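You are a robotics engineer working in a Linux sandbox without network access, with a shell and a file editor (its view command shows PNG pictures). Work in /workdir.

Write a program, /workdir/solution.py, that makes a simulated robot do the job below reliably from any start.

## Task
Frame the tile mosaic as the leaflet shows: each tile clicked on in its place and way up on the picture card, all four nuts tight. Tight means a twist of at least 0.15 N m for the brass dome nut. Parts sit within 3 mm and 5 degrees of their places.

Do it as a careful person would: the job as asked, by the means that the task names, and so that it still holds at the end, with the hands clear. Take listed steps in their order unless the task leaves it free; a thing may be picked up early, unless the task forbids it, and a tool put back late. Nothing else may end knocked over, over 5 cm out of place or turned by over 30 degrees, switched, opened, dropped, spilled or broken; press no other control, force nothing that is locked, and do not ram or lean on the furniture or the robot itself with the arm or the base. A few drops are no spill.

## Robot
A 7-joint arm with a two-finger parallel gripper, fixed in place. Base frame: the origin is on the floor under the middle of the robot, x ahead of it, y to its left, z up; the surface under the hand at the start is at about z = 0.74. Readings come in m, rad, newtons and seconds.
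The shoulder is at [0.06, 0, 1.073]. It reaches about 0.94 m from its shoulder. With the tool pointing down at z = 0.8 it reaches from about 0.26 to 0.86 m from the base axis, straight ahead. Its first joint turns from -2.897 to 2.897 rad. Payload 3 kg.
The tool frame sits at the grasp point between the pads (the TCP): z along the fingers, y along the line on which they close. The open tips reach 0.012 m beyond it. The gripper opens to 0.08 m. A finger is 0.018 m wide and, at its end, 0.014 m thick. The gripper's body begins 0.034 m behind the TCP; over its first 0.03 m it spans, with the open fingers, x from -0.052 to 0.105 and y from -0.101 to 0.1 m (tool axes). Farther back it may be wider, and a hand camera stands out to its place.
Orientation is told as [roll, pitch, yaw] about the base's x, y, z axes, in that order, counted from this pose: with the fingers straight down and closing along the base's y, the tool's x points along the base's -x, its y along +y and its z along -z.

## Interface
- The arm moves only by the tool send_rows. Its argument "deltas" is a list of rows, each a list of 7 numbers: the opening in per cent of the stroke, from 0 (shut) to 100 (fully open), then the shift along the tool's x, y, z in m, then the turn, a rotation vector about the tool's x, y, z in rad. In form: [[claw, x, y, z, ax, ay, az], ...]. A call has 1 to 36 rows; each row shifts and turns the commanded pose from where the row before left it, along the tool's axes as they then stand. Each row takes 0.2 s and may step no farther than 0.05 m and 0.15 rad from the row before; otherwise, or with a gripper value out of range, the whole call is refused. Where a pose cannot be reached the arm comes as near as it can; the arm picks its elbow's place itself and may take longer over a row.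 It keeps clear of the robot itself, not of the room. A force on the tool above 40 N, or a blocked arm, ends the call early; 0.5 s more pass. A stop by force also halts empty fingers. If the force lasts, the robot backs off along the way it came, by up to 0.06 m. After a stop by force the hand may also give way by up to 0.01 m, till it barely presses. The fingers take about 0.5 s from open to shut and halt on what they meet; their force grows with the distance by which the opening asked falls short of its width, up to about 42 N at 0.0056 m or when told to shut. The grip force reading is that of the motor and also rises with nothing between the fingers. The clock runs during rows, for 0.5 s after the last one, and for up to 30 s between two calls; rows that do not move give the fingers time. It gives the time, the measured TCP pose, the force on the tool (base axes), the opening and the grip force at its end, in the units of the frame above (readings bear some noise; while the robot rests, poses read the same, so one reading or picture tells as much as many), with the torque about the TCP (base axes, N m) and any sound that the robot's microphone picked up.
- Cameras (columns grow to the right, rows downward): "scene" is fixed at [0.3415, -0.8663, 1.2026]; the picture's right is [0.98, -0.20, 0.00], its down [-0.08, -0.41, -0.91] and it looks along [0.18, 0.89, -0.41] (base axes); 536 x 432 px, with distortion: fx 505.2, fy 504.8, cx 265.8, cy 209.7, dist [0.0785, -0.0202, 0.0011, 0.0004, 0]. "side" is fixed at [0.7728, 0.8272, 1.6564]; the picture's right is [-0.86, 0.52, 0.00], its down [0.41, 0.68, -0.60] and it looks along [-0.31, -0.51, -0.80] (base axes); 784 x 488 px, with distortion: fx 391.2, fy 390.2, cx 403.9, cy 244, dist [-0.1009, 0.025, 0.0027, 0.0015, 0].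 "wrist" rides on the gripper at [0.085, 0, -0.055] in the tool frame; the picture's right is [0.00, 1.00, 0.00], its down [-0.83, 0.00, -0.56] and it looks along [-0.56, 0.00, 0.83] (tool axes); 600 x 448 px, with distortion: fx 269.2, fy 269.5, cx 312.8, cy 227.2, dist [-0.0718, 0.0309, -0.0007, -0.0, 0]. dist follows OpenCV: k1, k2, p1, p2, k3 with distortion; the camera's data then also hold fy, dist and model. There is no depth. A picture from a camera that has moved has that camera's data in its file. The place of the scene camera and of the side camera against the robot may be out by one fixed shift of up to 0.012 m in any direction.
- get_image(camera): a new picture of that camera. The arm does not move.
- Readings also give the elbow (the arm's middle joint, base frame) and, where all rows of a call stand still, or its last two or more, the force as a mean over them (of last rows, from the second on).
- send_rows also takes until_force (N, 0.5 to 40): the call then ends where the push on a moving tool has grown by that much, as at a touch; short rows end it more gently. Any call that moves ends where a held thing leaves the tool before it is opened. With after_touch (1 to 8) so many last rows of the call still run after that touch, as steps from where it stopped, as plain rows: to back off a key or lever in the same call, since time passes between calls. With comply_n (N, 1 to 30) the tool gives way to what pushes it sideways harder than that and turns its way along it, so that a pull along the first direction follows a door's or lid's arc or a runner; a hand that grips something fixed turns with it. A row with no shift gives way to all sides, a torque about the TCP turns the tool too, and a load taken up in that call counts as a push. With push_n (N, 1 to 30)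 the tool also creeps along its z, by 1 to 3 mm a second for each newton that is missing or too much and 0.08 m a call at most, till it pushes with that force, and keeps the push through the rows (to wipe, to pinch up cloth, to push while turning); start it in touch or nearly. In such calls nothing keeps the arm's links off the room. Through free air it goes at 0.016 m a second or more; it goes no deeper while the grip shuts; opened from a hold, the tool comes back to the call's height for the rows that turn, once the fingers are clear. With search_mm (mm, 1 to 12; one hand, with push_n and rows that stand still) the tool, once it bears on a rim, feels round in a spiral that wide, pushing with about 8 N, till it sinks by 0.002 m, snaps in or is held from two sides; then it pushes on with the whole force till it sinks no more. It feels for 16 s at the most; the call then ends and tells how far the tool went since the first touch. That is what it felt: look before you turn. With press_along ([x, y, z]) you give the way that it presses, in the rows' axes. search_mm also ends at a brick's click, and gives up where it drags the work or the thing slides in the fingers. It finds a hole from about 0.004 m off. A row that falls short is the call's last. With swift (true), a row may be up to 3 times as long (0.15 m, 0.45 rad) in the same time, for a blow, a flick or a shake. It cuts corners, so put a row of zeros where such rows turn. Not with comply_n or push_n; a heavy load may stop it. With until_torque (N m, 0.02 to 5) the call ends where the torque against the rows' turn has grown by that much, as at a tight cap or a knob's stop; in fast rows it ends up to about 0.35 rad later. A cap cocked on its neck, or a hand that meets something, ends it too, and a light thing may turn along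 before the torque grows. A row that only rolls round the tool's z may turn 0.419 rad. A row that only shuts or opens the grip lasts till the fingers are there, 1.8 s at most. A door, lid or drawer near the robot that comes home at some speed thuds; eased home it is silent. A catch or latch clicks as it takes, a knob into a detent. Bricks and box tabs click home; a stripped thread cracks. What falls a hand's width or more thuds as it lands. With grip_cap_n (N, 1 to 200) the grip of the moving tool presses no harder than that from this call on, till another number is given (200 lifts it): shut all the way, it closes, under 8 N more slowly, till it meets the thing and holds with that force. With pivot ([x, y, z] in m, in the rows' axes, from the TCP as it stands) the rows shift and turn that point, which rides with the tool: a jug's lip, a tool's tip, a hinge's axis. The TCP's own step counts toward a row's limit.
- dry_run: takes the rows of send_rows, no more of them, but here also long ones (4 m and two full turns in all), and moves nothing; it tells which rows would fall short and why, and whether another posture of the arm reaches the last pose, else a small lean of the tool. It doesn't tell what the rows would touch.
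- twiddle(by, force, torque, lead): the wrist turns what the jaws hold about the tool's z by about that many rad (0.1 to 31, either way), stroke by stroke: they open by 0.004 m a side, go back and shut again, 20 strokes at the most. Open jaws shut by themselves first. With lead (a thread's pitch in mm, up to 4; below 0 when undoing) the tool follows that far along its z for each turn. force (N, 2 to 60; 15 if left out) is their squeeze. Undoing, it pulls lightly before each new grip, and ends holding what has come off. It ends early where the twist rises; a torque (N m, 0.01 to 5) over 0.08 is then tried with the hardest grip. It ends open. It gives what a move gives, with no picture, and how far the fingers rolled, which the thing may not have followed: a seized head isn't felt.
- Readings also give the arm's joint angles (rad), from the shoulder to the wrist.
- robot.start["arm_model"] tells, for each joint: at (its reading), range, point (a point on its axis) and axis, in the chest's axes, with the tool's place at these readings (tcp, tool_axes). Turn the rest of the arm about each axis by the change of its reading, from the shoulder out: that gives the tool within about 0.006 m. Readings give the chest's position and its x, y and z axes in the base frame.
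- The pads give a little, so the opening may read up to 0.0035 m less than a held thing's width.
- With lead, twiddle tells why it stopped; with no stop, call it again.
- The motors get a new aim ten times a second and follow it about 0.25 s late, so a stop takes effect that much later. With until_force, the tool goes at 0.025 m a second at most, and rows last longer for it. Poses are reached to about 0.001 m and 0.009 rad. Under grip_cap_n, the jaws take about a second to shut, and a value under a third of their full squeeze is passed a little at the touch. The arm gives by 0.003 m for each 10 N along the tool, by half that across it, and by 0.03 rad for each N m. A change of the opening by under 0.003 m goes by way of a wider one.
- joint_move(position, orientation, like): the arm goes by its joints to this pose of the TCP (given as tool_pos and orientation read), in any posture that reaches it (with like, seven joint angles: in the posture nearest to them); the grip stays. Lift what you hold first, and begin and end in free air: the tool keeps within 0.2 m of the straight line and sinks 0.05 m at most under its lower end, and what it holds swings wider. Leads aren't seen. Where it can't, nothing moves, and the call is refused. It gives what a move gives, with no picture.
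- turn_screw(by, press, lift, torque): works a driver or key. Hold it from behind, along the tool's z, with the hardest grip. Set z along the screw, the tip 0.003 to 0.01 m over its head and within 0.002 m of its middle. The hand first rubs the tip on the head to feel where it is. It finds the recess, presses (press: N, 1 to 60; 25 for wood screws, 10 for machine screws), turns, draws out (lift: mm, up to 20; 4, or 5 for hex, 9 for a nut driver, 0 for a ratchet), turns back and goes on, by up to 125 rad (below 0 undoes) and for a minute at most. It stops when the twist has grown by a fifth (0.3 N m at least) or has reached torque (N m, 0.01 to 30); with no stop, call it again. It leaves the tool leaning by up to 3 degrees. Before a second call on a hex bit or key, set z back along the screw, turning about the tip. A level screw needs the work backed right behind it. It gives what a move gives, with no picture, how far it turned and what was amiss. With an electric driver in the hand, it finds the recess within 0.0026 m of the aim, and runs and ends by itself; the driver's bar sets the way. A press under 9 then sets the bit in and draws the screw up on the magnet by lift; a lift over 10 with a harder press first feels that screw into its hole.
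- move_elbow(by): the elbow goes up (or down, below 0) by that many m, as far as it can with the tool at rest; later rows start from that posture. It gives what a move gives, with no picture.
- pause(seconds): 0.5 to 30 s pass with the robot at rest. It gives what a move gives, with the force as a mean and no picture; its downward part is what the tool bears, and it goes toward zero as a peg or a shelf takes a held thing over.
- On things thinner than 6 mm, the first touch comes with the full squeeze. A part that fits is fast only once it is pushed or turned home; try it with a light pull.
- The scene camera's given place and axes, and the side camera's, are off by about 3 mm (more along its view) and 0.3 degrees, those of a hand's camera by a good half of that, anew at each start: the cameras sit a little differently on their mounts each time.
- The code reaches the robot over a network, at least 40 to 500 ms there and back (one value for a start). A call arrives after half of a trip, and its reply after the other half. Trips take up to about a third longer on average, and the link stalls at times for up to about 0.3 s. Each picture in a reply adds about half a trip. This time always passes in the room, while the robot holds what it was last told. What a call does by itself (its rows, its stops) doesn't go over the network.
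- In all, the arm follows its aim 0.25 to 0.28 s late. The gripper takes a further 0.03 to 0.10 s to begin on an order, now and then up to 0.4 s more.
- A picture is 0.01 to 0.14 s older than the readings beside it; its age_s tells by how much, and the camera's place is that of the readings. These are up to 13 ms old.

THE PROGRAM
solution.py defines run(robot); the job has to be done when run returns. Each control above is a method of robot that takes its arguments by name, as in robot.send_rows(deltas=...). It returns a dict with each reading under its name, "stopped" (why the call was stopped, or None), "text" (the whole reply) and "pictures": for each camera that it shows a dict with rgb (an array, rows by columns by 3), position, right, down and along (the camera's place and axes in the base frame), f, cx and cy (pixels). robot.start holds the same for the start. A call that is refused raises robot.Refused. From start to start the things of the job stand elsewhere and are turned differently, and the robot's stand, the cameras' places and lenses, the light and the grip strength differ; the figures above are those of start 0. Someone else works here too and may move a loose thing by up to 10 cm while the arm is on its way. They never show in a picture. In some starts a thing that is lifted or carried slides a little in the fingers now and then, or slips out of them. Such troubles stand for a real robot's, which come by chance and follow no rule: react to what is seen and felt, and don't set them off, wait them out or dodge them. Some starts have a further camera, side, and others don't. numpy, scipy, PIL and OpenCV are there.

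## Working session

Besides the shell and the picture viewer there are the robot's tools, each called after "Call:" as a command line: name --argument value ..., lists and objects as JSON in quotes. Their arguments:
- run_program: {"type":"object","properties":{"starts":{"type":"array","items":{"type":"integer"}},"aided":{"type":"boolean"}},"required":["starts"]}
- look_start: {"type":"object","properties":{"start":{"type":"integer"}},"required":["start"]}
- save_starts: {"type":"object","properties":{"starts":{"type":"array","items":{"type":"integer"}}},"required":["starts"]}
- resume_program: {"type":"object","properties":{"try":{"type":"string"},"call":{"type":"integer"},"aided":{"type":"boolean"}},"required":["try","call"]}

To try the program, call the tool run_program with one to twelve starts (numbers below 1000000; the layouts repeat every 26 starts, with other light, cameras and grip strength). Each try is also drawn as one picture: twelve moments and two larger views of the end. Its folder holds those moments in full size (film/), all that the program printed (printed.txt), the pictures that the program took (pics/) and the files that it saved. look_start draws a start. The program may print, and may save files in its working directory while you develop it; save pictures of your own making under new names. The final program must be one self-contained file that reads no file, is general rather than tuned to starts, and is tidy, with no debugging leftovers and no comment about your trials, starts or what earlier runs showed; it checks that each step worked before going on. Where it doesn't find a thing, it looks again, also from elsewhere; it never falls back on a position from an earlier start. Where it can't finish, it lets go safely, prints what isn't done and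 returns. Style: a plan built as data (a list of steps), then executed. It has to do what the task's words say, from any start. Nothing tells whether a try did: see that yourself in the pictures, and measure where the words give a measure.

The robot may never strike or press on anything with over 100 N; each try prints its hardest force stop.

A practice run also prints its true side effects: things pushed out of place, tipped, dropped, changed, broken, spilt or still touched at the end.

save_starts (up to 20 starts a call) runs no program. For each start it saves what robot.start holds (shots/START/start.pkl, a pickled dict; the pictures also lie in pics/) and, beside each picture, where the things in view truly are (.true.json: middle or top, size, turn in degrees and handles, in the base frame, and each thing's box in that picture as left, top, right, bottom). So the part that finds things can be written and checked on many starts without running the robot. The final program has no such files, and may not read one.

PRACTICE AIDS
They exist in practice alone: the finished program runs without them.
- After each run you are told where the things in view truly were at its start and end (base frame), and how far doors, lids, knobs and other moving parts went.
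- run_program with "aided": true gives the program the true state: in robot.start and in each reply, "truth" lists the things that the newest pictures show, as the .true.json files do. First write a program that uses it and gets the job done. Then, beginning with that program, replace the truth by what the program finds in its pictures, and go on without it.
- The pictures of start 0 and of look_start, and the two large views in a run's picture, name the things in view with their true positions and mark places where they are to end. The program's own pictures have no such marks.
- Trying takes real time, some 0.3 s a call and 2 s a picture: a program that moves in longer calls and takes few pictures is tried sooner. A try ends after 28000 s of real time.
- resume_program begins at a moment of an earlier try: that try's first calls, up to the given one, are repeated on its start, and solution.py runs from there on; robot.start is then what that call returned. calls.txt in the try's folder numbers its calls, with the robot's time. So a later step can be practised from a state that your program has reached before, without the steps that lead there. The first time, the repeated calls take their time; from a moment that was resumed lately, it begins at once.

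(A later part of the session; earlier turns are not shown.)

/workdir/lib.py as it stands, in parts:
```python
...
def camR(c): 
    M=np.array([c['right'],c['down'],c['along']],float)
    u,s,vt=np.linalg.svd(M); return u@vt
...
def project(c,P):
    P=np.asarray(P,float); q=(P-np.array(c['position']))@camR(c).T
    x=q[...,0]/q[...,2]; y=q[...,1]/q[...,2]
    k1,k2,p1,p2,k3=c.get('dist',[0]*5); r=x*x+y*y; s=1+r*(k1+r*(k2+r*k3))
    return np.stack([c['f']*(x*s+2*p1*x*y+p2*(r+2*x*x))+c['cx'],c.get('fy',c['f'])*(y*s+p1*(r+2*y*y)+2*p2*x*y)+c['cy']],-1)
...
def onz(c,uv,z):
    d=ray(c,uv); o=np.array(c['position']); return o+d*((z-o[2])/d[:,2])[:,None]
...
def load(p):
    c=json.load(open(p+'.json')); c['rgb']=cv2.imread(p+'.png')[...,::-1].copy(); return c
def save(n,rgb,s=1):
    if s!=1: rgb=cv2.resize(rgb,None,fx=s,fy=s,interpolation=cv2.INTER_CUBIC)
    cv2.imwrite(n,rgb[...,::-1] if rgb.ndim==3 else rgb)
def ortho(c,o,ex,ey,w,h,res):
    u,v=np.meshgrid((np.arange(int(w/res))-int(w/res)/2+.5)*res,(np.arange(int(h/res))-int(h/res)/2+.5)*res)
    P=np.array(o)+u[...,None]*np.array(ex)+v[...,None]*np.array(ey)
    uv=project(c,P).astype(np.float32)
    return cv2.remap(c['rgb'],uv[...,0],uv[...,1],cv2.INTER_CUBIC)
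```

```bash
cd /workdir; cat > ex_head.py <<'E'
import numpy as np, cv2, pickle, json, time
from scipy.spatial.transform import Rotation as Rot
np.set_printoptions(precision=4,suppress=True,linewidth=200)
R0=np.diag([-1.,1,-1])
def rpy2R(o): return Rot.from_euler('xyz',o).as_matrix()@R0
def R2rpy(R): return Rot.from_matrix(R@R0).as_euler('xyz')
def down(yaw,pitch=0): return rpy2R([0,pitch,yaw])
class Arm:
    def __init__(s,robot):
        s.r=robot; s.last=robot.start; s.claw=100; s.sync()
    def sync(s): s.cp=s.p; s.cR=s.R
    @property
    def p(s): return np.array(s.last['tool_pos'])
    @property
    def R(s): return rpy2R(s.last['orientation'])
    def rows(s,p,R,step=0.045,astep=0.14):
        dp=np.array(p)-s.cp; rv=Rot.from_matrix(s.cR.T@R).as_rotvec()
        n=max(1,int(np.ceil(max(np.linalg.norm(dp)/step,np.linalg.norm(rv)/astep))))
        rows=[];Rc=s.cR
        for i in range(n):
            rows.append([s.claw,*map(float,Rc.T@dp/n),*map(float,rv/n)]); Rc=Rc@Rot.from_rotvec(rv/n).as_matrix()
        return rows
    def show(s,tag=''):
        l=s.last
        ex={k:v for k,v in l.items() if k not in ['stopped', 'text', 't', 'tool_pos', 'orientation', 'force', 'moment', 'width', 'grip_force', 'joint angles', 'elbow', "joints allow a turn about the tool's z of", 'chest position', 'chest axes', 'pictures','truth','arm_model']}
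        print(tag,'t',l['t'],'p',l['tool_pos'],'e',np.round((s.p-s.cp)*1e3,1),np.round(Rot.from_matrix(s.R@s.cR.T).as_rotvec()*1e3).astype(int),'F',l['force'],'M',l['moment'],'w',l['width'],'g',l['grip_force'],l['stopped'] or '',ex or '')
    def go(s,p,R=None,step=0.045,astep=0.14,tag='go',**kw):
        if R is None: R=s.cR
        rows=s.rows(p,R,step,astep)
        for i in range(0,len(rows),36):
            s.last=s.r.send_rows(deltas=rows[i:i+36],**kw)
        s.cp=np.array(p,float); s.cR=R
        s.show(tag)
        if s.last['stopped'] or 'push_n' in kw: s.sync()
        return s.last
    def rel(s,d,**kw): return s.go(s.cp+d,**kw)
    def fix(s,p,R,n=2):
        for i in range(n): s.go(s.cp+(p-s.p),R@s.R.T@s.cR,tag=' fix')
    def grip(s,w,**kw):
        s.claw=float(np.clip(w/0.08*100,0,100))
        s.last=s.r.send_rows(deltas=[[s.claw,0,0,0,0,0,0]],**kw); s.show('grip')
    def pause(s,t=0.5):
        s.last=s.r.pause(seconds=t); s.show('pause')
    def pic(s,cam='wrist'):
        r=s.r.get_image(camera=cam); return r['pictures'][cam]
    def camgo(s,c,R):
        return s.go(np.array(c)-R@np.array([0.085,0,-0.055]),R)
E
cat ex_head.py > solution.py; cat >> solution.py <<'E'
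def run(robot):
    a=Arm(robot)
    B=np.array([0.623,0.150,0.75])
    for yaw in [0,-1.3,0,1.57,3.0,1.57]:
        R=down(yaw)
        a.go(B+[0,0,0.13]+R@[-0.03,0,0],R); a.pause(); a.pic()
    R=down(0)
    for dy in (0.184,0,-0.184):
        for dx in (-0.085,0.085):
            p=B+[dx,dy,0.07]
            a.go(p,R); a.pause(); a.pause(2); a.pic()
            a.fix(p,R,3); print('err',(a.p-p)*1e3,a.last['orientation'])
    for i in range(6): a.rel([0.0003,0,0])
    for i in range(6): a.rel([-0.0003,0,0])
    for i in range(4): a.rel([0,0.0003,0])
    for i in range(4): a.rel([0,0,-0.0003])
    for i in range(5): a.go(a.cp,Rot.from_rotvec([0,0,.002]).as_matrix()@a.cR)
    for i in range(5): a.go(a.cp,Rot.from_rotvec([0,0,-.002]).as_matrix()@a.cR)
    r=robot.dry_run(deltas=[[100,-0.3,0,0,0,0,0]]); print(r)
    r=robot.dry_run(deltas=[[100,0.1,0,0,0,0,0]]); print(r)
    for w in (0.05,0.02,0.0): a.grip(w); a.pic()
E
```

```text
(no output)
```

Call:
run_program --starts '[0]'

```text
start 0: the program ran to its end; ended at 102 s after 98 calls; force stops 0; side effects: none; picture: runs/004_start0/film.png
truly, at the start (base frame, m): long frame rail middle [0.423, 0.177, 0.75], turned -90.0 degrees; short frame rail middle [0.634, 0.407, 0.75], turned -6.0 degrees; long frame rail middle [0.472, 0.104, 0.75], turned -88.0 degrees; short frame rail middle [0.676, -0.102, 0.75], turned -8.0 degrees; brass dome nut middle [0.393, 0.599, 0.747], turned -141.0 degrees; brass dome nut middle [0.412, 0.55, 0.747], turned 152.0 degrees; brass dome nut middle [0.424, -0.22, 0.747], turned 51.0 degrees; brass dome nut middle [0.522, -0.273, 0.747], turned -130.0 degrees; red poured tile middle [0.601, -0.4, 0.746], turned 86.0 degrees; orange poured tile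 middle [0.638, 0.5, 0.746], turned 60.0 degrees; yellow poured tile middle [0.629, -0.263, 0.746], turned -139.0 degrees; green poured tile middle [0.485, 0.423, 0.746], turned 4.0 degrees; teal poured tile middle [0.624, 0.662, 0.746], turned 58.0 degrees; purple poured tile middle [0.492, -0.153, 0.746], turned -62.0 degrees; pink poured tile middle [0.517, 0.626, 0.746], turned -124.0 degrees; white poured tile middle [0.432, -0.35, 0.746], turned -155.0 degrees
truly, at the end (base frame, m): long frame rail middle [0.423, 0.177, 0.75], turned -90.0 degrees; short frame rail middle [0.634, 0.407, 0.75], turned -6.0 degrees; long frame rail middle [0.472, 0.104, 0.75], turned -88.0 degrees; short frame rail middle [0.676, -0.102, 0.75], turned -8.0 degrees; brass dome nut middle [0.393, 0.599, 0.747], turned -141.0 degrees; brass dome nut middle [0.412, 0.55, 0.747], turned 152.0 degrees; brass dome nut middle [0.424, -0.22, 0.747], turned 51.0 degrees; brass dome nut middle [0.522, -0.273, 0.747], turned -130.0 degrees; red poured tile middle [0.601, -0.4, 0.746], turned 86.0 degrees; orange poured tile middle [0.638, 0.5, 0.746], turned 60.0 degrees; yellow poured tile middle [0.629, -0.263, 0.746], turned -139.0 degrees; green poured tile middle [0.485, 0.423, 0.746], turned 4.0 degrees; teal poured tile middle [0.624, 0.662, 0.746], turned 58.0 degrees; purple poured tile middle [0.492, -0.153, 0.746], turned -62.0 degrees; pink poured tile middle [0.517, 0.626, 0.746], turned -124.0 degrees; white poured tile middle [0.432, -0.35, 0.746], turned -155.0 degrees
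1  
go t 88.3 p [0.7091, -0.0329, 0.8192] e [0.7 0.7 0.5] [0 0 0] F [0.1, -0.1, 0.7] M [-0.02, 0.05, -0.04] w 0.0801 g 0.0  
go t 89.2 p [0.7089, -0.0328, 0.8178] e [ 0.5  0.8 -0.6] [0 0 0] F [0.0, 0.2, 0.6] M [-0.01, 0.0, 0.03] w 0.0801 g 0.1  
go t 90.0 p [0.7083, -0.0327, 0.8183] e [-0.1  0.9  0.2] [0 0 0] F [0.0, 0.7, 0.2] M [0.04, -0.01, 0.0] w 0.0801 g 0.0  
go t 90.8 p [0.7085, -0.0328, 0.8179] e [ 0.1  0.8 -0.2] [ 0  0 -2] F [-0.1, -0.2, 0.8] M [0.02, 0.03, 0.01] w 0.0801 g 0.0  
go t 91.6 p [0.7085, -0.0328, 0.818] e [ 0.1  0.8 -0.1] [ 0  0 -4] F [-0.2, 0.2, -0.4] M [0.0, -0.02, -0.01] w 0.0801 g 0.1  
go t 92.4 p [0.7085, -0.0328, 0.8179] e [ 0.1  0.8 -0.2] [0 0 3] F [0.3, 0.6, 0.0] M [-0.01, 0.0, 0.02] w 0.0801 g 0.1  
go t 93.2 p [0.7085, -0.0328, 0.818] e [ 0.1  0.8 -0.1] [0 0 1] F [0.2, 0.9, -0.3] M [0.03, 0.01, 0.0] w 0.0801 g 0.0  
go t 94.1 p [0.7085, -0.0328, 0.8179] e [ 0.1  0.8 -0.2] [ 0  0 -1] F [-0.5, -0.9, 0.5] M [-0.03, -0.01, 0.01] w 0.0801 g 0.0  
go t 94.9 p [0.7085, -0.0328, 0.818] e [ 0.1  0.8 -0.1] [0 0 1] F [-0.6, 0.3, 0.5] M [0.01, -0.01, 0.02] w 0.0801 g 0.1  
go t 95.7 p [0.7085, -0.0328, 0.818] e [ 0.1  0.8 -0.1] [0 0 3] F [-0.1, -0.1, -0.3] M [-0.04, -0.04, 0.0] w 0.0801 g 0.1  
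go t 96.5 p [0.7085, -0.0328, 0.818] e [ 0.1  0.8 -0.1] [0 0 5] F [0.4, 0.2, 0.0] M [0.04, 0.01, -0.01] w 0.0801 g 0.1  
go t 97.4 p [0.7085, -0.0328, 0.8179] e [ 0.1  0.8 -0.2] [ 0  0 -2] F [0.5, -0.6, 0.0] M [-0.02, 0.02, -0.03] w 0.0801 g 0.1  
go t 98.2 p [0.7084, -0.0328, 0.8179] e [ 0.   0.8 -0.2] [0 0 0] F [0.2, -0.1, -0.2] M [-0.03, 0.0, -0.01] w 0.0801 g 0.0  
{'stopped': None, 'text': 'would fall short: row 1 (row 1: the arm is stretched; short by 0.144 m and 0.0 rad; no clear posture reaches the last pose from here)', 'would fall short': 'row 1 (row 1: the arm is stretched; short by 0.144 m and 0.0 rad; no clear posture reaches the last pose from here)', 'pictures': {}}
{'stopped': None, 'text': 'every row is in reach', 'every row is in reach': '', 'pictures': {}}
grip t 99.4 p [0.7085, -0.0328, 0.8179] e [ 0.1  0.8 -0.2] [0 0 0] F [-0.6, 0.0, -0.3] M [0.03, -0.02, 0.0] w 0.0502 g 0.0  {'mean force': [0.23, -0.07, 0.01]}
grip t 100.6 p [0.7085, -0.0328, 0.8179] e [ 0.1  0.8 -0.2] [0 0 0] F [0.4, -0.1, 0.4] M [-0.02, -0.02, -0.04] w 0.0199 g 0.1  {'mean force': [0.03, 0.11, 0.04]}
grip t 101.8 p [0.7085, -0.0328, 0.8179] e [ 0.1  0.8 -0.2] [0 0 0] F [0.3, 0.0, 0.2] M [-0.01, -0.03, -0.05] w 0.0 g 32.4  {'mean force': [0.1, 0.07, 0.14]}
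```

```bash
cd /workdir; d=$(ls -d runs/* | tail -1); echo $d; cut -c1-110 $d/printed.txt | sed 's/ M \[.*//' ; grep "^{" $d/printed.txt; ls $d/pics/*.png | xargs -n1 basename | tr '\n' ' '
```

```text
runs/004_start0
go t 2.0 p [0.6558, 0.1482, 0.8823] e [ 2.8 -1.8  2.3] [0 5 0] F [0.9, -0.5, 0.4]
pause t 3.1 p [0.6555, 0.1486, 0.8827] e [ 2.5 -1.4  2.7] [0 0 0] F [-0.1, 0.0, 0.2]
go t 6.0 p [0.6314, 0.1219, 0.8807] e [0.4 0.8 0.7] [ 0  0 -2] F [0.0, 0.9, 0.4]
pause t 7.2 p [0.6312, 0.1219, 0.8805] e [0.2 0.8 0.5] [0 0 0] F [0.6, -0.5, -0.6]
go t 10.0 p [0.6541, 0.1496, 0.8794] e [ 1.1 -0.4 -0.6] [0 2 2] F [0.0, -0.4, -0.7]
pause t 11.1 p [0.6538, 0.1501, 0.879] e [ 0.8  0.1 -1. ] [ 0  2 -2] F [-0.8, -0.6, -0.1]
go t 14.3 p [0.6233, 0.1797, 0.8801] e [ 0.3 -0.3  0.1] [ 0 -3  4] F [0.2, 0.1, 0.2]
pause t 15.4 p [0.6232, 0.1799, 0.8799] e [ 0.2 -0.1 -0.1] [ 0 -1  1] F [-0.2, -0.3, 0.5]
go t 18.4 p [0.5933, 0.1549, 0.8808] e [-0.   0.7  0.8] [ 0 -3  6] F [0.3, 0.3, 0.7]
pause t 19.5 p [0.5934, 0.1548, 0.8808] e [0.1 0.6 0.8] [ 0 -3  2] F [-1.1, -0.4, -0.9]
go t 22.6 p [0.6231, 0.1806, 0.8792] e [ 0.1  0.6 -0.8] [ 2  2 -3] F [-0.2, 0.2, -0.4]
pause t 23.7 p [0.6233, 0.1806, 0.8796] e [ 0.3  0.6 -0.4] [2 2 1] F [0.4, 0.8, 0.7]
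go t 26.9 p [0.5381, 0.3346, 0.8204] e [0.1 0.6 0.4] [-1  2 -5] F [0.2, -0.7, 0.5]
pause t 28.0 p [0.5381, 0.3351, 0.8202] e [0.1 1.1 0.2] [-2  2  0] F [0.4, 0.3, -0.1]
pause t 30.6 p [0.5381, 0.3351, 0.8203] e [0.1 1.1 0.3] [-2  2  0] F [-0.3, 1.2, 0.3]
 fix t 31.7 p [0.5378, 0.3342, 0.819] e [-0.1  1.3 -0.7] [-4  4  0] F [0.7, 0.6, -0.6]
 fix t 32.5 p [0.5383, 0.3341, 0.8207] e [ 0.2  1.4 -0. ] [-1 -1  0] F [0.5, -0.3, 0.1]
 fix t 33.3 p [0.5386, 0.3338, 0.8203] e [0.8 1.2 0.3] [ 2 -4  0] F [-0.2, -0.4, -0.5]
err [ 0.6 -0.2  0.3] [0.003, -0.003, 0.0]
go t 34.8 p [0.7078, 0.3339, 0.8197] e [-0.2 -0.1 -0.3] [-1  4  2] F [-0.9, -0.1, -0.2]
pause t 35.9 p [0.7073, 0.3342, 0.8196] e [-0.7  0.2 -0.4] [ 0 -2  0] F [0.1, -0.3, 0.5]
pause t 38.5 p [0.7072, 0.3342, 0.8195] e [-0.8  0.2 -0.5] [ 0 -2  0] F [-0.5, 0.7, -0.6]
 fix t 39.5 p [0.7083, 0.3337, 0.8206] e [-0.5 -0.1  0.1] [ 0 -4  0] F [-0.7, 0.1, -1.0]
 fix t 40.3 p [0.7073, 0.3349, 0.8194] e [-1.2  0.8 -0.5] [ 0 -4  0] F [0.1, 0.8, 0.8]
 fix t 41.2 p [0.7086, 0.3338, 0.8211] e [-0.6  0.6  0.6] [2 3 0] F [-0.2, -0.3, 0.3]
err [ 0.6 -0.2  1.1] [0.002, 0.007, 0.0]
go t 43.2 p [0.5365, 0.1502, 0.8193] e [-1.5  0.2 -0.7] [-2  2  0] F [0.8, -0.3, 0.2]
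pause t 44.3 p [0.5363, 0.1503, 0.8194] e [-1.7  0.3 -0.6] [0 0 0] F [0.2, 0.9, -0.1]
pause t 46.9 p [0.5363, 0.1503, 0.8194] e [-1.7  0.3 -0.6] [0 0 0] F [0.3, 0.0, -0.1]
 fix t 47.9 p [0.5384, 0.1511, 0.8196] e [-1.3  1.4 -1. ] [0 2 0] F [-0.2, -0.1, -0.3]
 fix t 48.7 p [0.5384, 0.1501, 0.8204] e [-0.9  1.5 -0.6] [0 2 0] F [0.3, 0.4, -0.4]
 fix t 49.5 p [0.5383, 0.1501, 0.8204] e [-0.6  1.6 -0.2] [0 2 0] F [-0.3, 0.6, 0.9]
err [0.3 0.1 0.4] [0.0, 0.0, 0.0]
go t 51.0 p [0.7083, 0.1495, 0.8175] e [ 0.3 -0.5 -2.5] [0 5 0] F [-0.1, 0.0, 0.5]
pause t 52.1 p [0.7079, 0.1496, 0.817] e [-0.1 -0.4 -3. ] [0 0 0] F [-0.5, 0.5, -0.4]
pause t 54.7 p [0.708, 0.1496, 0.817] e [ 0.  -0.4 -3. ] [0 0 0] F [-1.1, 0.5, 0.4]
 fix t 55.7 p [0.7082, 0.1505, 0.8209] e [ 0.2  0.1 -2.1] [0 0 0] F [-0.3, 0.9, 0.3]
 fix t 56.5 p [0.708, 0.1505, 0.8198] e [ 0.2  0.6 -2.3] [0 0 0] F [0.3, -0.1, 0.3]
 fix t 57.3 p [0.7081, 0.1507, 0.8209] e [ 0.3  1.3 -1.4] [0 0 0] F [0.4, -0.9, 0.5]
err [0.1 0.7 0.9] [0.0, 0.0, 0.0]
go t 59.3 p [0.5384, -0.0354, 0.8172] e [ 0.4 -1.4 -2.8] [ 0 -2  0] F [0.1, 0.3, 0.3]
pause t 60.4 p [0.5386, -0.035, 0.817] e [ 0.6 -1.  -3. ] [0 0 0] F [-0.8, 0.2, 0.2]
pause t 63.0 p [0.5386, -0.035, 0.8171] e [ 0.6 -1.  -2.9] [0 0 0] F [-0.1, -0.7, 0.0]
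 fix t 64.0 p [0.5377, -0.0339, 0.8211] e [ 0.3 -0.9 -1.8] [0 0 0] F [-0.8, -1.0, 0.4]
 fix t 64.8 p [0.5378, -0.034, 0.8211] e [ 0.1 -0.9 -0.7] [0 0 0] F [0.7, -0.7, 0.2]
 fix t 65.6 p [0.5378, -0.0329, 0.82] e [-0.1  0.2 -0.7] [0 0 0] F [-0.1, -0.8, -0.1]
err [-0.2  1.1 -0. ] [0.0, 0.0, 0.0]
go t 67.0 p [0.7068, -0.032, 0.8209] e [-1.2  2.   0.9] [0 5 0] F [0.6, -0.8, 0.1]
pause t 68.1 p [0.7063, -0.0321, 0.821] e [-1.7  1.9  1. ] [0 0 0] F [0.3, -0.7, 0.5]
pause t 70.8 p [0.7063, -0.0321, 0.8209] e [-1.7  1.9  0.9] [0 0 0] F [-0.7, -0.3, 0.5]
 fix t 71.8 p [0.7086, -0.0346, 0.8198] e [-1.1  1.3  0.7] [0 0 0] F [0.2, -0.5, 0.1]
 fix t 72.6 p [0.7087, -0.0345, 0.82] e [-0.4  0.8  0.7] [0 0 0] F [0.5, 0.0, -0.4]
 fix t 73.4 p [0.7078, -0.0331, 0.8193] e [-0.6  1.7 -0. ] [0 0 0] F [-0.1, 0.1, 0.0]
err [-0.2  0.9 -0.7] [0.0, 0.0, 0.0]
go t 74.2 p [0.7083, -0.0333, 0.8192] e [-0.4  1.5 -0.1] [0 2 0] F [-1.0, -0.6, 0.6]
go t 75.0 p [0.7092, -0.0334, 0.8195] e [0.2 1.4 0.2] [0 0 0] F [0.1, -0.2, -0.6]
go t 75.9 p [0.709, -0.0345, 0.8191] e [-0.3  0.3 -0.2] [0 0 0] F [-0.6, -0.3, 0.1]
go t 76.7 p [0.7094, -0.0343, 0.8193] e [-0.2  0.5 -0. ] [0 0 0] F [-0.4, 0.1, 0.0]
go t 77.5 p [0.7098, -0.0343, 0.8195] e [-0.1  0.5  0.2] [0 0 0] F [0.0, -0.1, -0.3]
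go t 78.5 p [0.7107, -0.034, 0.8195] e [0.5 0.8 0.2] [0 0 0] F [0.0, -1.0, 0.5]
go t 79.3 p [0.7099, -0.0344, 0.8195] e [0.  0.4 0.2] [0 0 0] F [0.1, 0.4, 0.5]
go t 80.2 p [0.71, -0.0343, 0.8195] e [0.4 0.5 0.2] [0 0 0] F [0.0, 0.2, -0.4]
go t 81.0 p [0.7101, -0.0331, 0.8193] e [ 0.8  1.7 -0. ] [0 0 0] F [-0.1, -0.2, -0.4]
go t 81.8 p [0.7089, -0.0338, 0.8193] e [-0.1  1.  -0. ] [0 0 0] F [0.4, 0.0, 0.2]
go t 82.6 p [0.709, -0.0338, 0.8193] e [ 0.3  1.  -0. ] [0 0 0] F [0.9, -0.9, -0.3]
go t 83.4 p [0.7089, -0.0338, 0.8193] e [ 0.5  1.  -0. ] [0 0 0] F [0.7, 0.6, 0.3]
go t 84.2 p [0.708, -0.0337, 0.8195] e [-0.4  0.8  0.2] [0 0 0] F [-0.3, 0.1, -1.0]
go t 85.1 p [0.708, -0.0338, 0.8193] e [-0.4  0.4 -0. ] [0 0 0] F [0.8, 0.2, -1.2]
go t 85.9 p [0.708, -0.0338, 0.8193] e [-0.4  0.1 -0. ] [0 0 0] F [-0.1, -1.1, 0.3]
go t 86.7 p [0.708, -0.0326, 0.819] e [-0.4  1.  -0.3] [0 0 0] F [1.0, 0.8, -1.0]
go t 87.5 p [0.708, -0.0327, 0.819] e [-0.4  0.9 -0. ] [0 0 0] F [0.0, 0.0, 0.5]
go t 88.3 p [0.7091, -0.0329, 0.8192] e [0.7 0.7 0.5] [0 0 0] F [0.1, -0.1, 0.7]
go t 89.2 p [0.7089, -0.0328, 0.8178] e [ 0.5  0.8 -0.6] [0 0 0] F [0.0, 0.2, 0.6]
go t 90.0 p [0.7083, -0.0327, 0.8183] e [-0.1  0.9  0.2] [0 0 0] F [0.0, 0.7, 0.2]
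go t 90.8 p [0.7085, -0.0328, 0.8179] e [ 0.1  0.8 -0.2] [ 0  0 -2] F [-0.1, -0.2, 0.8]
go t 91.6 p [0.7085, -0.0328, 0.818] e [ 0.1  0.8 -0.1] [ 0  0 -4] F [-0.2, 0.2, -0.4]
go t 92.4 p [0.7085, -0.0328, 0.8179] e [ 0.1  0.8 -0.2] [0 0 3] F [0.3, 0.6, 0.0]
go t 93.2 p [0.7085, -0.0328, 0.818] e [ 0.1  0.8 -0.1] [0 0 1] F [0.2, 0.9, -0.3]
go t 94.1 p [0.7085, -0.0328, 0.8179] e [ 0.1  0.8 -0.2] [ 0  0 -1] F [-0.5, -0.9, 0.5]
go t 94.9 p [0.7085, -0.0328, 0.818] e [ 0.1  0.8 -0.1] [0 0 1] F [-0.6, 0.3, 0.5]
go t 95.7 p [0.7085, -0.0328, 0.818] e [ 0.1  0.8 -0.1] [0 0 3] F [-0.1, -0.1, -0.3]
go t 96.5 p [0.7085, -0.0328, 0.818] e [ 0.1  0.8 -0.1] [0 0 5] F [0.4, 0.2, 0.0]
go t 97.4 p [0.7085, -0.0328, 0.8179] e [ 0.1  0.8 -0.2] [ 0  0 -2] F [0.5, -0.6, 0.0]
go t 98.2 p [0.7084, -0.0328, 0.8179] e [ 0.   0.8 -0.2] [0 0 0] F [0.2, -0.1, -0.2]
{'stopped': None, 'text': 'would fall short: row 1 (row 1: the arm is stretched; short by 0.144 m and 0.0 rad;
{'stopped': None, 'text': 'every row is in reach', 'every row is in reach': '', 'pictures': {}}
grip t 99.4 p [0.7085, -0.0328, 0.8179] e [ 0.1  0.8 -0.2] [0 0 0] F [-0.6, 0.0, -0.3]
grip t 100.6 p [0.7085, -0.0328, 0.8179] e [ 0.1  0.8 -0.2] [0 0 0] F [0.4, -0.1, 0.4]
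grip t 101.8 p [0.7085, -0.0328, 0.8179] e [ 0.1  0.8 -0.2] [0 0 0] F [0.3, 0.0, 0.2]
{'stopped': None, 'text': 'would fall short: row 1 (row 1: the arm is stretched; short by 0.144 m and 0.0 rad; no clear posture reaches the last pose from here)', 'would fall short': 'row 1 (row 1: the arm is stretched; short by 0.144 m and 0.0 rad; no clear posture reaches the last pose from here)', 'pictures': {}}
{'stopped': None, 'text': 'every row is in reach', 'every row is in reach': '', 'pictures': {}}
000_scene.png 000_side.png 000_wrist.png 003_wrist.png 007_wrist.png 011_wrist.png 014_wrist.png 018_wrist.png 022_wrist.png 027_wrist.png 035_wrist.png 044_wrist.png 052_wrist.png 061_wrist.png 069_wrist.png 111_wrist.png 113_wrist.png 116_wrist.png 
```

```bash
cd /workdir; python3 - <<'E'
import cv2,numpy as np
d='runs/004_start0/pics/'
a=cv2.imread(d+'044_wrist.png'); b=cv2.imread(d+'035_wrist.png'); c=cv2.imread(d+'027_wrist.png');e=cv2.imread(d+'113_wrist.png')
top=np.hstack([a,b,e])
z=lambda im,x,y: cv2.resize(im[y:y+112,x:x+150],None,fx=4,fy=4,interpolation=cv2.INTER_CUBIC)
cv2.imwrite('v/a.png',np.vstack([top,np.hstack([z(b,160,150),z(b,240,200),z(c,240,200)])]))
E
```

```text
(no output)
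```

View /workdir/v/a.png

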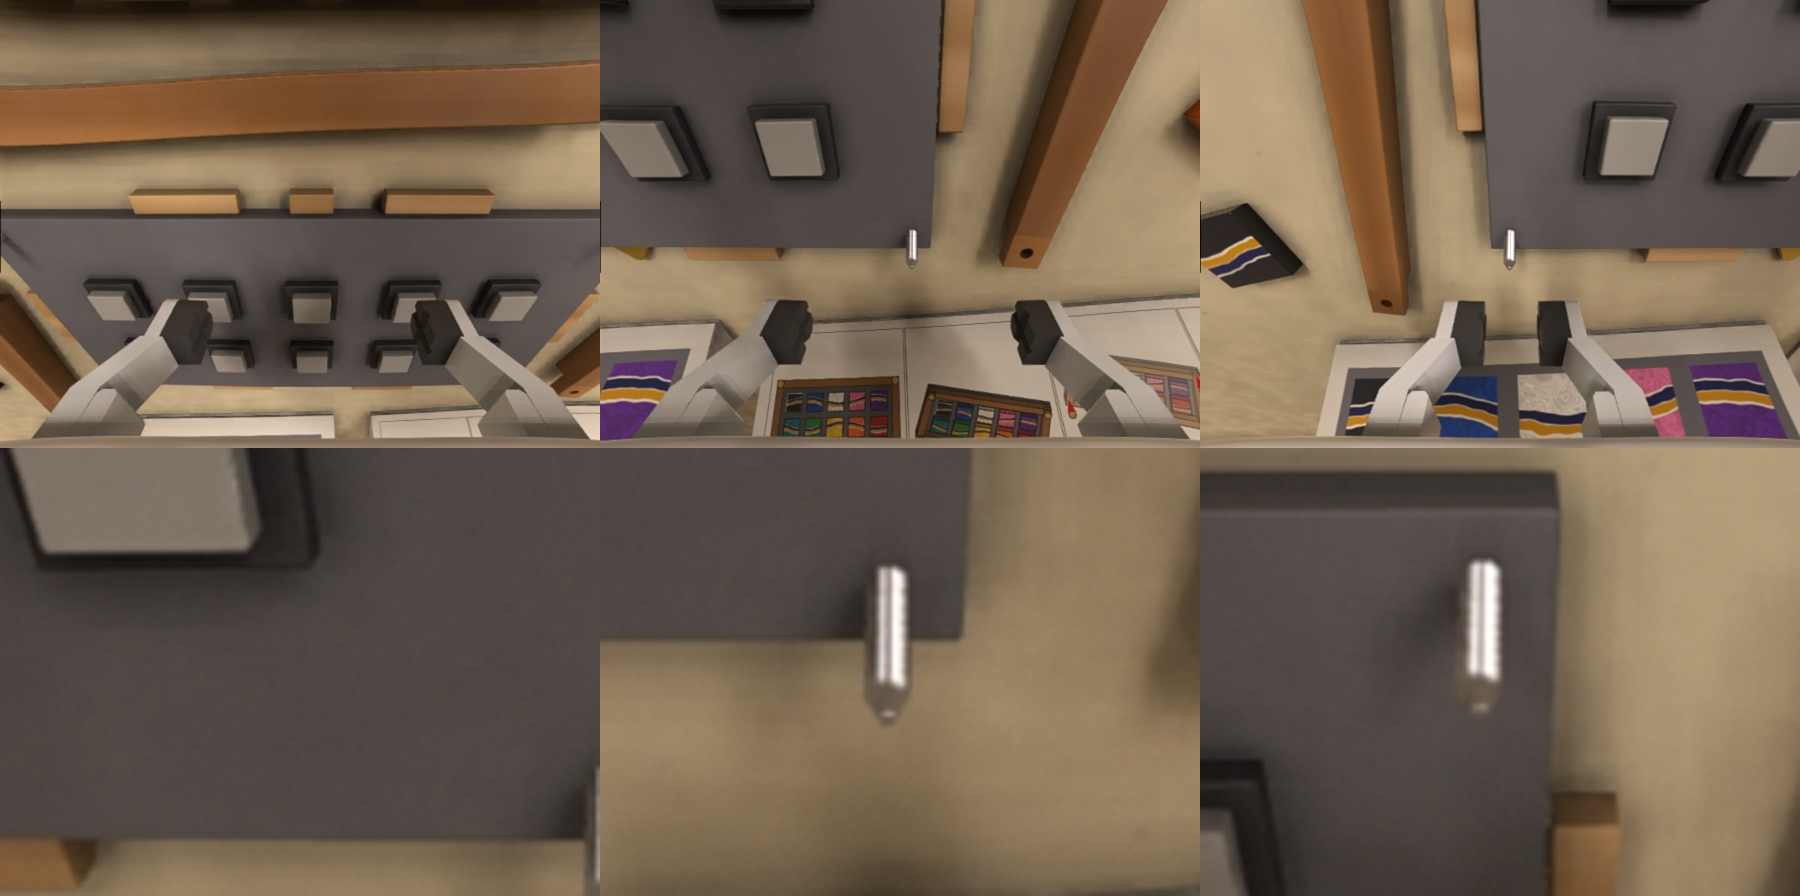

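```bash
cd /workdir; cat > ba.py <<'E'
from lib import *
from scipy.optimize import least_squares
from scipy.ndimage import map_coordinates
import glob,sys
np.set_printoptions(precision=4,suppress=True,linewidth=200)
d='runs/004_start0/pics/'
C=[load(d+n+'_wrist') for n in ['003','007','011','014','018','022','027','035','044','052','061','069']]
names='x y yaw zb L W pitchx pitchy s z1 z0 pl rx ry rz tx ty tz f cx cy k1'.split()
q0=dict(x=0.623,y=0.150,yaw=-np.pi/2,zb=0.752,L=0.39,W=0.192,pitchx=.066,pitchy=.066,s=0.024,z1=0.7635,z0=0.758,pl=0.034,rx=0,ry=0,rz=0,tx=0,ty=0,tz=0,f=0,cx=0,cy=0,k1=0)
def cam(c,q):
    R=camR(c); c=dict(c); c['position']=np.array(c['position'])+R.T@[q['tx'],q['ty'],q['tz']]
    R=Rot.from_rotvec([q['rx'],q['ry'],q['rz']]).as_matrix()@R; c['right'],c['down'],c['along']=R
    c['f']+=q['f'];c['fy']+=q['f'];c['cx']+=q['cx'];c['cy']+=q['cy']; c['dist']=np.array(c['dist'])+[q['k1'],0,0,0,0]
    return c
def pts(q,cpos,faces=None):
    Rz=Rot.from_euler('z',q['yaw']).as_matrix(); o=np.array([q['x'],q['y'],0]); cl=Rz.T@(cpos-o)
    P=[];T=[];F=[];G=[]
    boxes=[((i*q['pitchx'],j*q['pitchy']),q['s'],q['s'],q['z0'],q['z1'],4,0) for i in range(-2,3) for j in(-.5,.5)]+[((0,0),q['L'],q['W'],0.74,q['zb'],40,1)]
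    k=0
    for (bx,by),sx,sy,z0,z1,n,g in boxes:
        for nx,ny in((1,0),(0,1),(-1,0),(0,-1)):
            m=np.array([bx+nx*sx/2,by+ny*sy/2]); t=np.array([-ny,nx]); l=sy if nx else sx
            f=(cl[:2]-m)@[nx,ny]>0 if faces is None else faces[k]; F.append(f);k+=1
            for s in np.linspace(-.35,.35,n)*(1.3 if g else 1):
                P.append([*(m+t*s*l),z0 if f else z1]);T.append([*t,0]);G.append(g*2+f)
    return np.array(P)@Rz.T+o,np.array(T)@Rz.T,F,np.array(G)
def measure(c,q,w):
    cc=cam(c,q); P,T,F,G=pts(q,cc['position']); uv=project(cc,P); t=project(cc,P+T*1e-4)-uv; t/=np.linalg.norm(t,axis=1)[:,None]; n=np.c_[-t[:,1],t[:,0]]
    s=np.arange(-w,w+.01,.25); a=np.arange(-2,2.1,1)
    S=uv[:,None,None]+s[None,:,None,None]*n[:,None,None]+a[None,None,:,None]*t[:,None,None]
    g=cv2.GaussianBlur(c['rgb'].astype(np.float32).mean(2),(0,0),.6)
    pr=map_coordinates(g,[S[...,1],S[...,0]],order=3).mean(2)
    gr=np.abs(np.gradient(pr,axis=1))*4; k=gr.argmax(1)
    ok=(k>0)&(k<len(s)-1)&(gr.max(1)>5)&(uv[:,0]>8)&(uv[:,0]<592)&(uv[:,1]>8)&(uv[:,1]<400)&~((uv[:,1]>290)&(np.abs(uv[:,0]-312)>90))&(G!=3)
    kk=np.clip(k,1,len(s)-2);i=np.arange(len(k)); y0,y1,y2=gr[i,kk-1],gr[i,kk],gr[i,kk+1]
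    off=s[kk]+.25*.5*(y0-y2)/(y0-2*y1+y2-1e-9)
    return F,ok,uv+off[:,None]*n,n,G
def solve(free,q):
    for w in (8,5,3,2,2):
        M=[measure(c,q,w) for c in C]
        def res(x,split=False):
            qq={**q,**dict(zip(free,x))}; r=[]
            for c,(F,ok,e,n,G) in zip(C,M):
                cc=cam(c,qq); P,_,_,_=pts(qq,cc['position'],F); r.append(((project(cc,P)-e)*n).sum(1)[ok])
            return r if split else np.concatenate(r)
        s=least_squares(res,[q[k] for k in free],loss='cauchy',f_scale=w*.2,x_scale='jac',max_nfev=10)
        q={**q,**dict(zip(free,s.x))}
    print({k:round(float(v),5) for k,v in q.items()}); print([round(float(np.median(np.abs(r))),2) for r in res(s.x,True)],len(s.fun))
    return q
q=solve(['x','y','yaw','zb','L','W','pitchx','pitchy','s','z1','z0','rx','ry','rz','tx','ty','tz'],q0)
pickle.dump(q,open('q0.pkl','wb'))
q2=solve(['x','y','yaw','zb','L','W','pitchx','pitchy','s','z1','z0','rx','ry','rz','tx','ty','tz','f','cx','cy','k1'],q)
c=[cam(c,q) for c in C]
print('bolt tip',onz(c[7],(240+(888-600)/4-.375,200+(722-448)/4-.375),0.78),onz(c[7],(240+(888-600)/4-.375,200+(722-448)/4-.375),0.785))
E
time python3 ba.py
```

```text
{'x': 0.62421, 'y': 0.1509, 'yaw': -1.57014, 'zb': 0.74332, 'L': 0.38978, 'W': 0.19202, 'pitchx': 0.06599, 'pitchy': 0.06599, 's': 0.02387, 'z1': 0.75538, 'z0': 0.75552, 'pl': 0.034, 'rx': -0.00072, 'ry': 0.00097, 'rz': 0.00145, 'tx': 0.00094, 'ty': -0.00424, 'tz': 0.00586, 'f': 0.0, 'cx': 0.0, 'cy': 0.0, 'k1': 0.0}
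[0.11, 0.16, 0.1, 0.21, 0.16, 0.22, 0.14, 0.15, 0.37, 0.2, 0.32, 0.21] 1779
{'x': 0.6242, 'y': 0.1509, 'yaw': -1.57016, 'zb': 0.74304, 'L': 0.38982, 'W': 0.19234, 'pitchx': 0.06598, 'pitchy': 0.06599, 's': 0.02388, 'z1': 0.75529, 'z0': 0.75546, 'pl': 0.034, 'rx': -0.0019, 'ry': 0.00111, 'rz': 0.00137, 'tx': 0.00092, 'ty': -0.00432, 'tz': 0.0055, 'f': 0.56731, 'cx': -0.06524, 'cy': -0.39048, 'k1': 0.00142}
[0.11, 0.17, 0.11, 0.19, 0.16, 0.18, 0.16, 0.16, 0.34, 0.2, 0.28, 0.18] 1784
bolt tip [[0.7021 0.335  0.78  ]] [[0.6974 0.3351 0.785 ]]
real	0m44.026s
user	0m47.912s
sys	0m0.228s
```

```bash
cd /workdir; sed -i "s/P.append(\[\*(m+t\*s\*l),z0 if f else z1\])/P.append([*(m+t*s*l),z1])/; s/^q=solve.*/q=solve(['x','y','yaw','s','z1','rx','ry','rz','tx','ty','tz'],q0)/; s/^q2=.*//" ba.py; cat >> ba.py <<'E'
for z in (0.78,0.785,0.79): print(z,onz(c[6],(240+(1480-1200)/4-.375,200+(712-448)/4-.375),z),onz(c[7],(240+(888-600)/4-.375,200+(720-448)/4-.375),z))
Rz=Rot.from_euler('z',q['yaw']).as_matrix()
print([Rz@[a,b,0]+[q['x'],q['y'],0] for a,b in((-.184,-.085),(-.184,.085))])
o=[ortho(c[i],[0.624,0.15,0.758],[0,-1,0],[-1,0,0],0.22,0.12,0.0003) for i in (0,3)]
save('v/a.png',np.hstack(o))
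E
python3 ba.py
```

```text
{'x': 0.62421, 'y': 0.15089, 'yaw': -1.57016, 'zb': 0.752, 'L': 0.39, 'W': 0.192, 'pitchx': 0.066, 'pitchy': 0.066, 's': 0.02381, 'z1': 0.76417, 'z0': 0.758, 'pl': 0.034, 'rx': -0.00079, 'ry': 0.00105, 'rz': 0.00147, 'tx': 0.00096, 'ty': 0.00068, 'tz': -0.00139, 'f': 0.0, 'cx': 0.0, 'cy': 0.0, 'k1': 0.0}
[0.11, 0.16, 0.11, 0.19, 0.16, 0.24, 0.15, 0.15, 0.39, 0.24, 0.26, 0.18] 1778
bolt tip [[0.7102 0.335  0.78  ]] [[0.7055 0.335  0.785 ]]
0.78 [[0.5398 0.335  0.78  ]] [[0.7098 0.335  0.78  ]]
0.785 [[0.5352 0.3351 0.785 ]] [[0.7052 0.335  0.785 ]]
0.79 [[0.5307 0.3352 0.79  ]] [[0.7006 0.335  0.79  ]]
[array([0.5391, 0.3348, 0.    ]), array([0.7091, 0.3349, 0.    ])]
```

```bash
cd /workdir; cat >> ex_head.py <<'E'
B=np.array([0.6242,0.1509,0]); BY=-1.5702
def bpt(u,v,z): return B+Rot.from_euler('z',BY).as_matrix()@[u,v,0]+[0,0,z]
def pick(a,xy,yaw,z,w,cap=200):
    R=down(yaw); a.go([*a.cp[:2],0.86],tag='-'); a.claw=w/.08*100; a.go([*xy,0.85],R,tag='-'); a.go([*xy,z+0.03],R,tag='-'); a.fix(np.array([*xy,z+0.03]),R,1)
    a.rel([0,0,-0.03],step=0.01,tag='at'); a.grip(0,grip_cap_n=cap); a.pic(); a.rel([0,0,0.1],tag='up'); a.pic()
E
cat ex_head.py > solution.py; cat >> solution.py <<'E'
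def run(robot):
    import sys
    sys.stdout=open('log.txt','w',buffering=1)
    a=Arm(robot)
    for xy,yaw,(u,v),off in [((0.485,0.423),94,(0.066,0.033),(0,0)),((0.492,-0.153),28,(-0.132,-0.033),(0,0.002)),((0.629,-0.263),-49,(0,0.033),(0.0035,0))]:
        pick(a,xy,np.radians(yaw),0.755,0.07)
        p=bpt(u,v,0.755+0.024+0.006)+[*off,0]; R=down(0)
        a.go(p+[0,0,0.07],R,tag='-'); a.go(p,R); a.fix(p,R,2); a.pic()
        for i in range(3):
            a.rel([0,0,-0.016],step=0.002,until_force=[3,10,20][i],tag='push')
            print(a.last['text'].split('\n')[0], a.last['text'].split('\n')[-1]); a.pause()
        a.pic()
        a.grip(0.056); a.rel([0,0,0.04],tag='-'); a.pic()
E
```

```text
(no output)
```

Call:
run_program --starts '[0]'

```text
start 0: the program ran to its end; ended at 82 s after 72 calls; force stops 1, the hardest at 40 N; side effects: none; picture: runs/005_start0/film.png
truly, at the start (base frame, m): long frame rail middle [0.423, 0.177, 0.75], turned -90.0 degrees; short frame rail middle [0.634, 0.407, 0.75], turned -6.0 degrees; long frame rail middle [0.472, 0.104, 0.75], turned -88.0 degrees; short frame rail middle [0.676, -0.102, 0.75], turned -8.0 degrees; brass dome nut middle [0.393, 0.599, 0.747], turned -141.0 degrees; brass dome nut middle [0.412, 0.55, 0.747], turned 152.0 degrees; brass dome nut middle [0.424, -0.22, 0.747], turned 51.0 degrees; brass dome nut middle [0.522, -0.273, 0.747], turned -130.0 degrees; red poured tile middle [0.601, -0.4, 0.746], turned 86.0 degrees; orange poured tile middle [0.638, 0.5, 0.746], turned 60.0 degrees; yellow poured tile middle [0.629, -0.263, 0.746], turned -139.0 degrees; green poured tile middle [0.485, 0.423, 0.746], turned 4.0 degrees; teal poured tile middle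 [0.624, 0.662, 0.746], turned 58.0 degrees; purple poured tile middle [0.492, -0.153, 0.746], turned -62.0 degrees; pink poured tile middle [0.517, 0.626, 0.746], turned -124.0 degrees; white poured tile middle [0.432, -0.35, 0.746], turned -155.0 degrees
truly, at the end (base frame, m): long frame rail middle [0.423, 0.177, 0.75], turned -90.0 degrees; short frame rail middle [0.634, 0.407, 0.75], turned -6.0 degrees; long frame rail middle [0.472, 0.104, 0.75], turned -88.0 degrees; short frame rail middle [0.676, -0.102, 0.75], turned -8.0 degrees; brass dome nut middle [0.393, 0.599, 0.747], turned -141.0 degrees; brass dome nut middle [0.412, 0.55, 0.747], turned 152.0 degrees; brass dome nut middle [0.424, -0.22, 0.747], turned 51.0 degrees; brass dome nut middle [0.522, -0.273, 0.747], turned -130.0 degrees; red poured tile middle [0.601, -0.4, 0.746], turned 86.0 degrees; orange poured tile middle [0.638, 0.5, 0.746], turned 60.0 degrees; yellow poured tile middle [0.664, 0.154, 0.769], turned -89.0 degrees; green poured tile middle [0.659, 0.084, 0.764], turned -90.0 degrees; teal poured tile middle [0.624, 0.662, 0.746], turned 58.0 degrees; purple poured tile middle [0.593, 0.282, 0.765], turned -90.0 degrees; pink poured tile middle [0.517, 0.626, 0.746], turned -124.0 degrees; white poured tile middle [0.432, -0.35, 0.746], turned -155.0 degrees
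```

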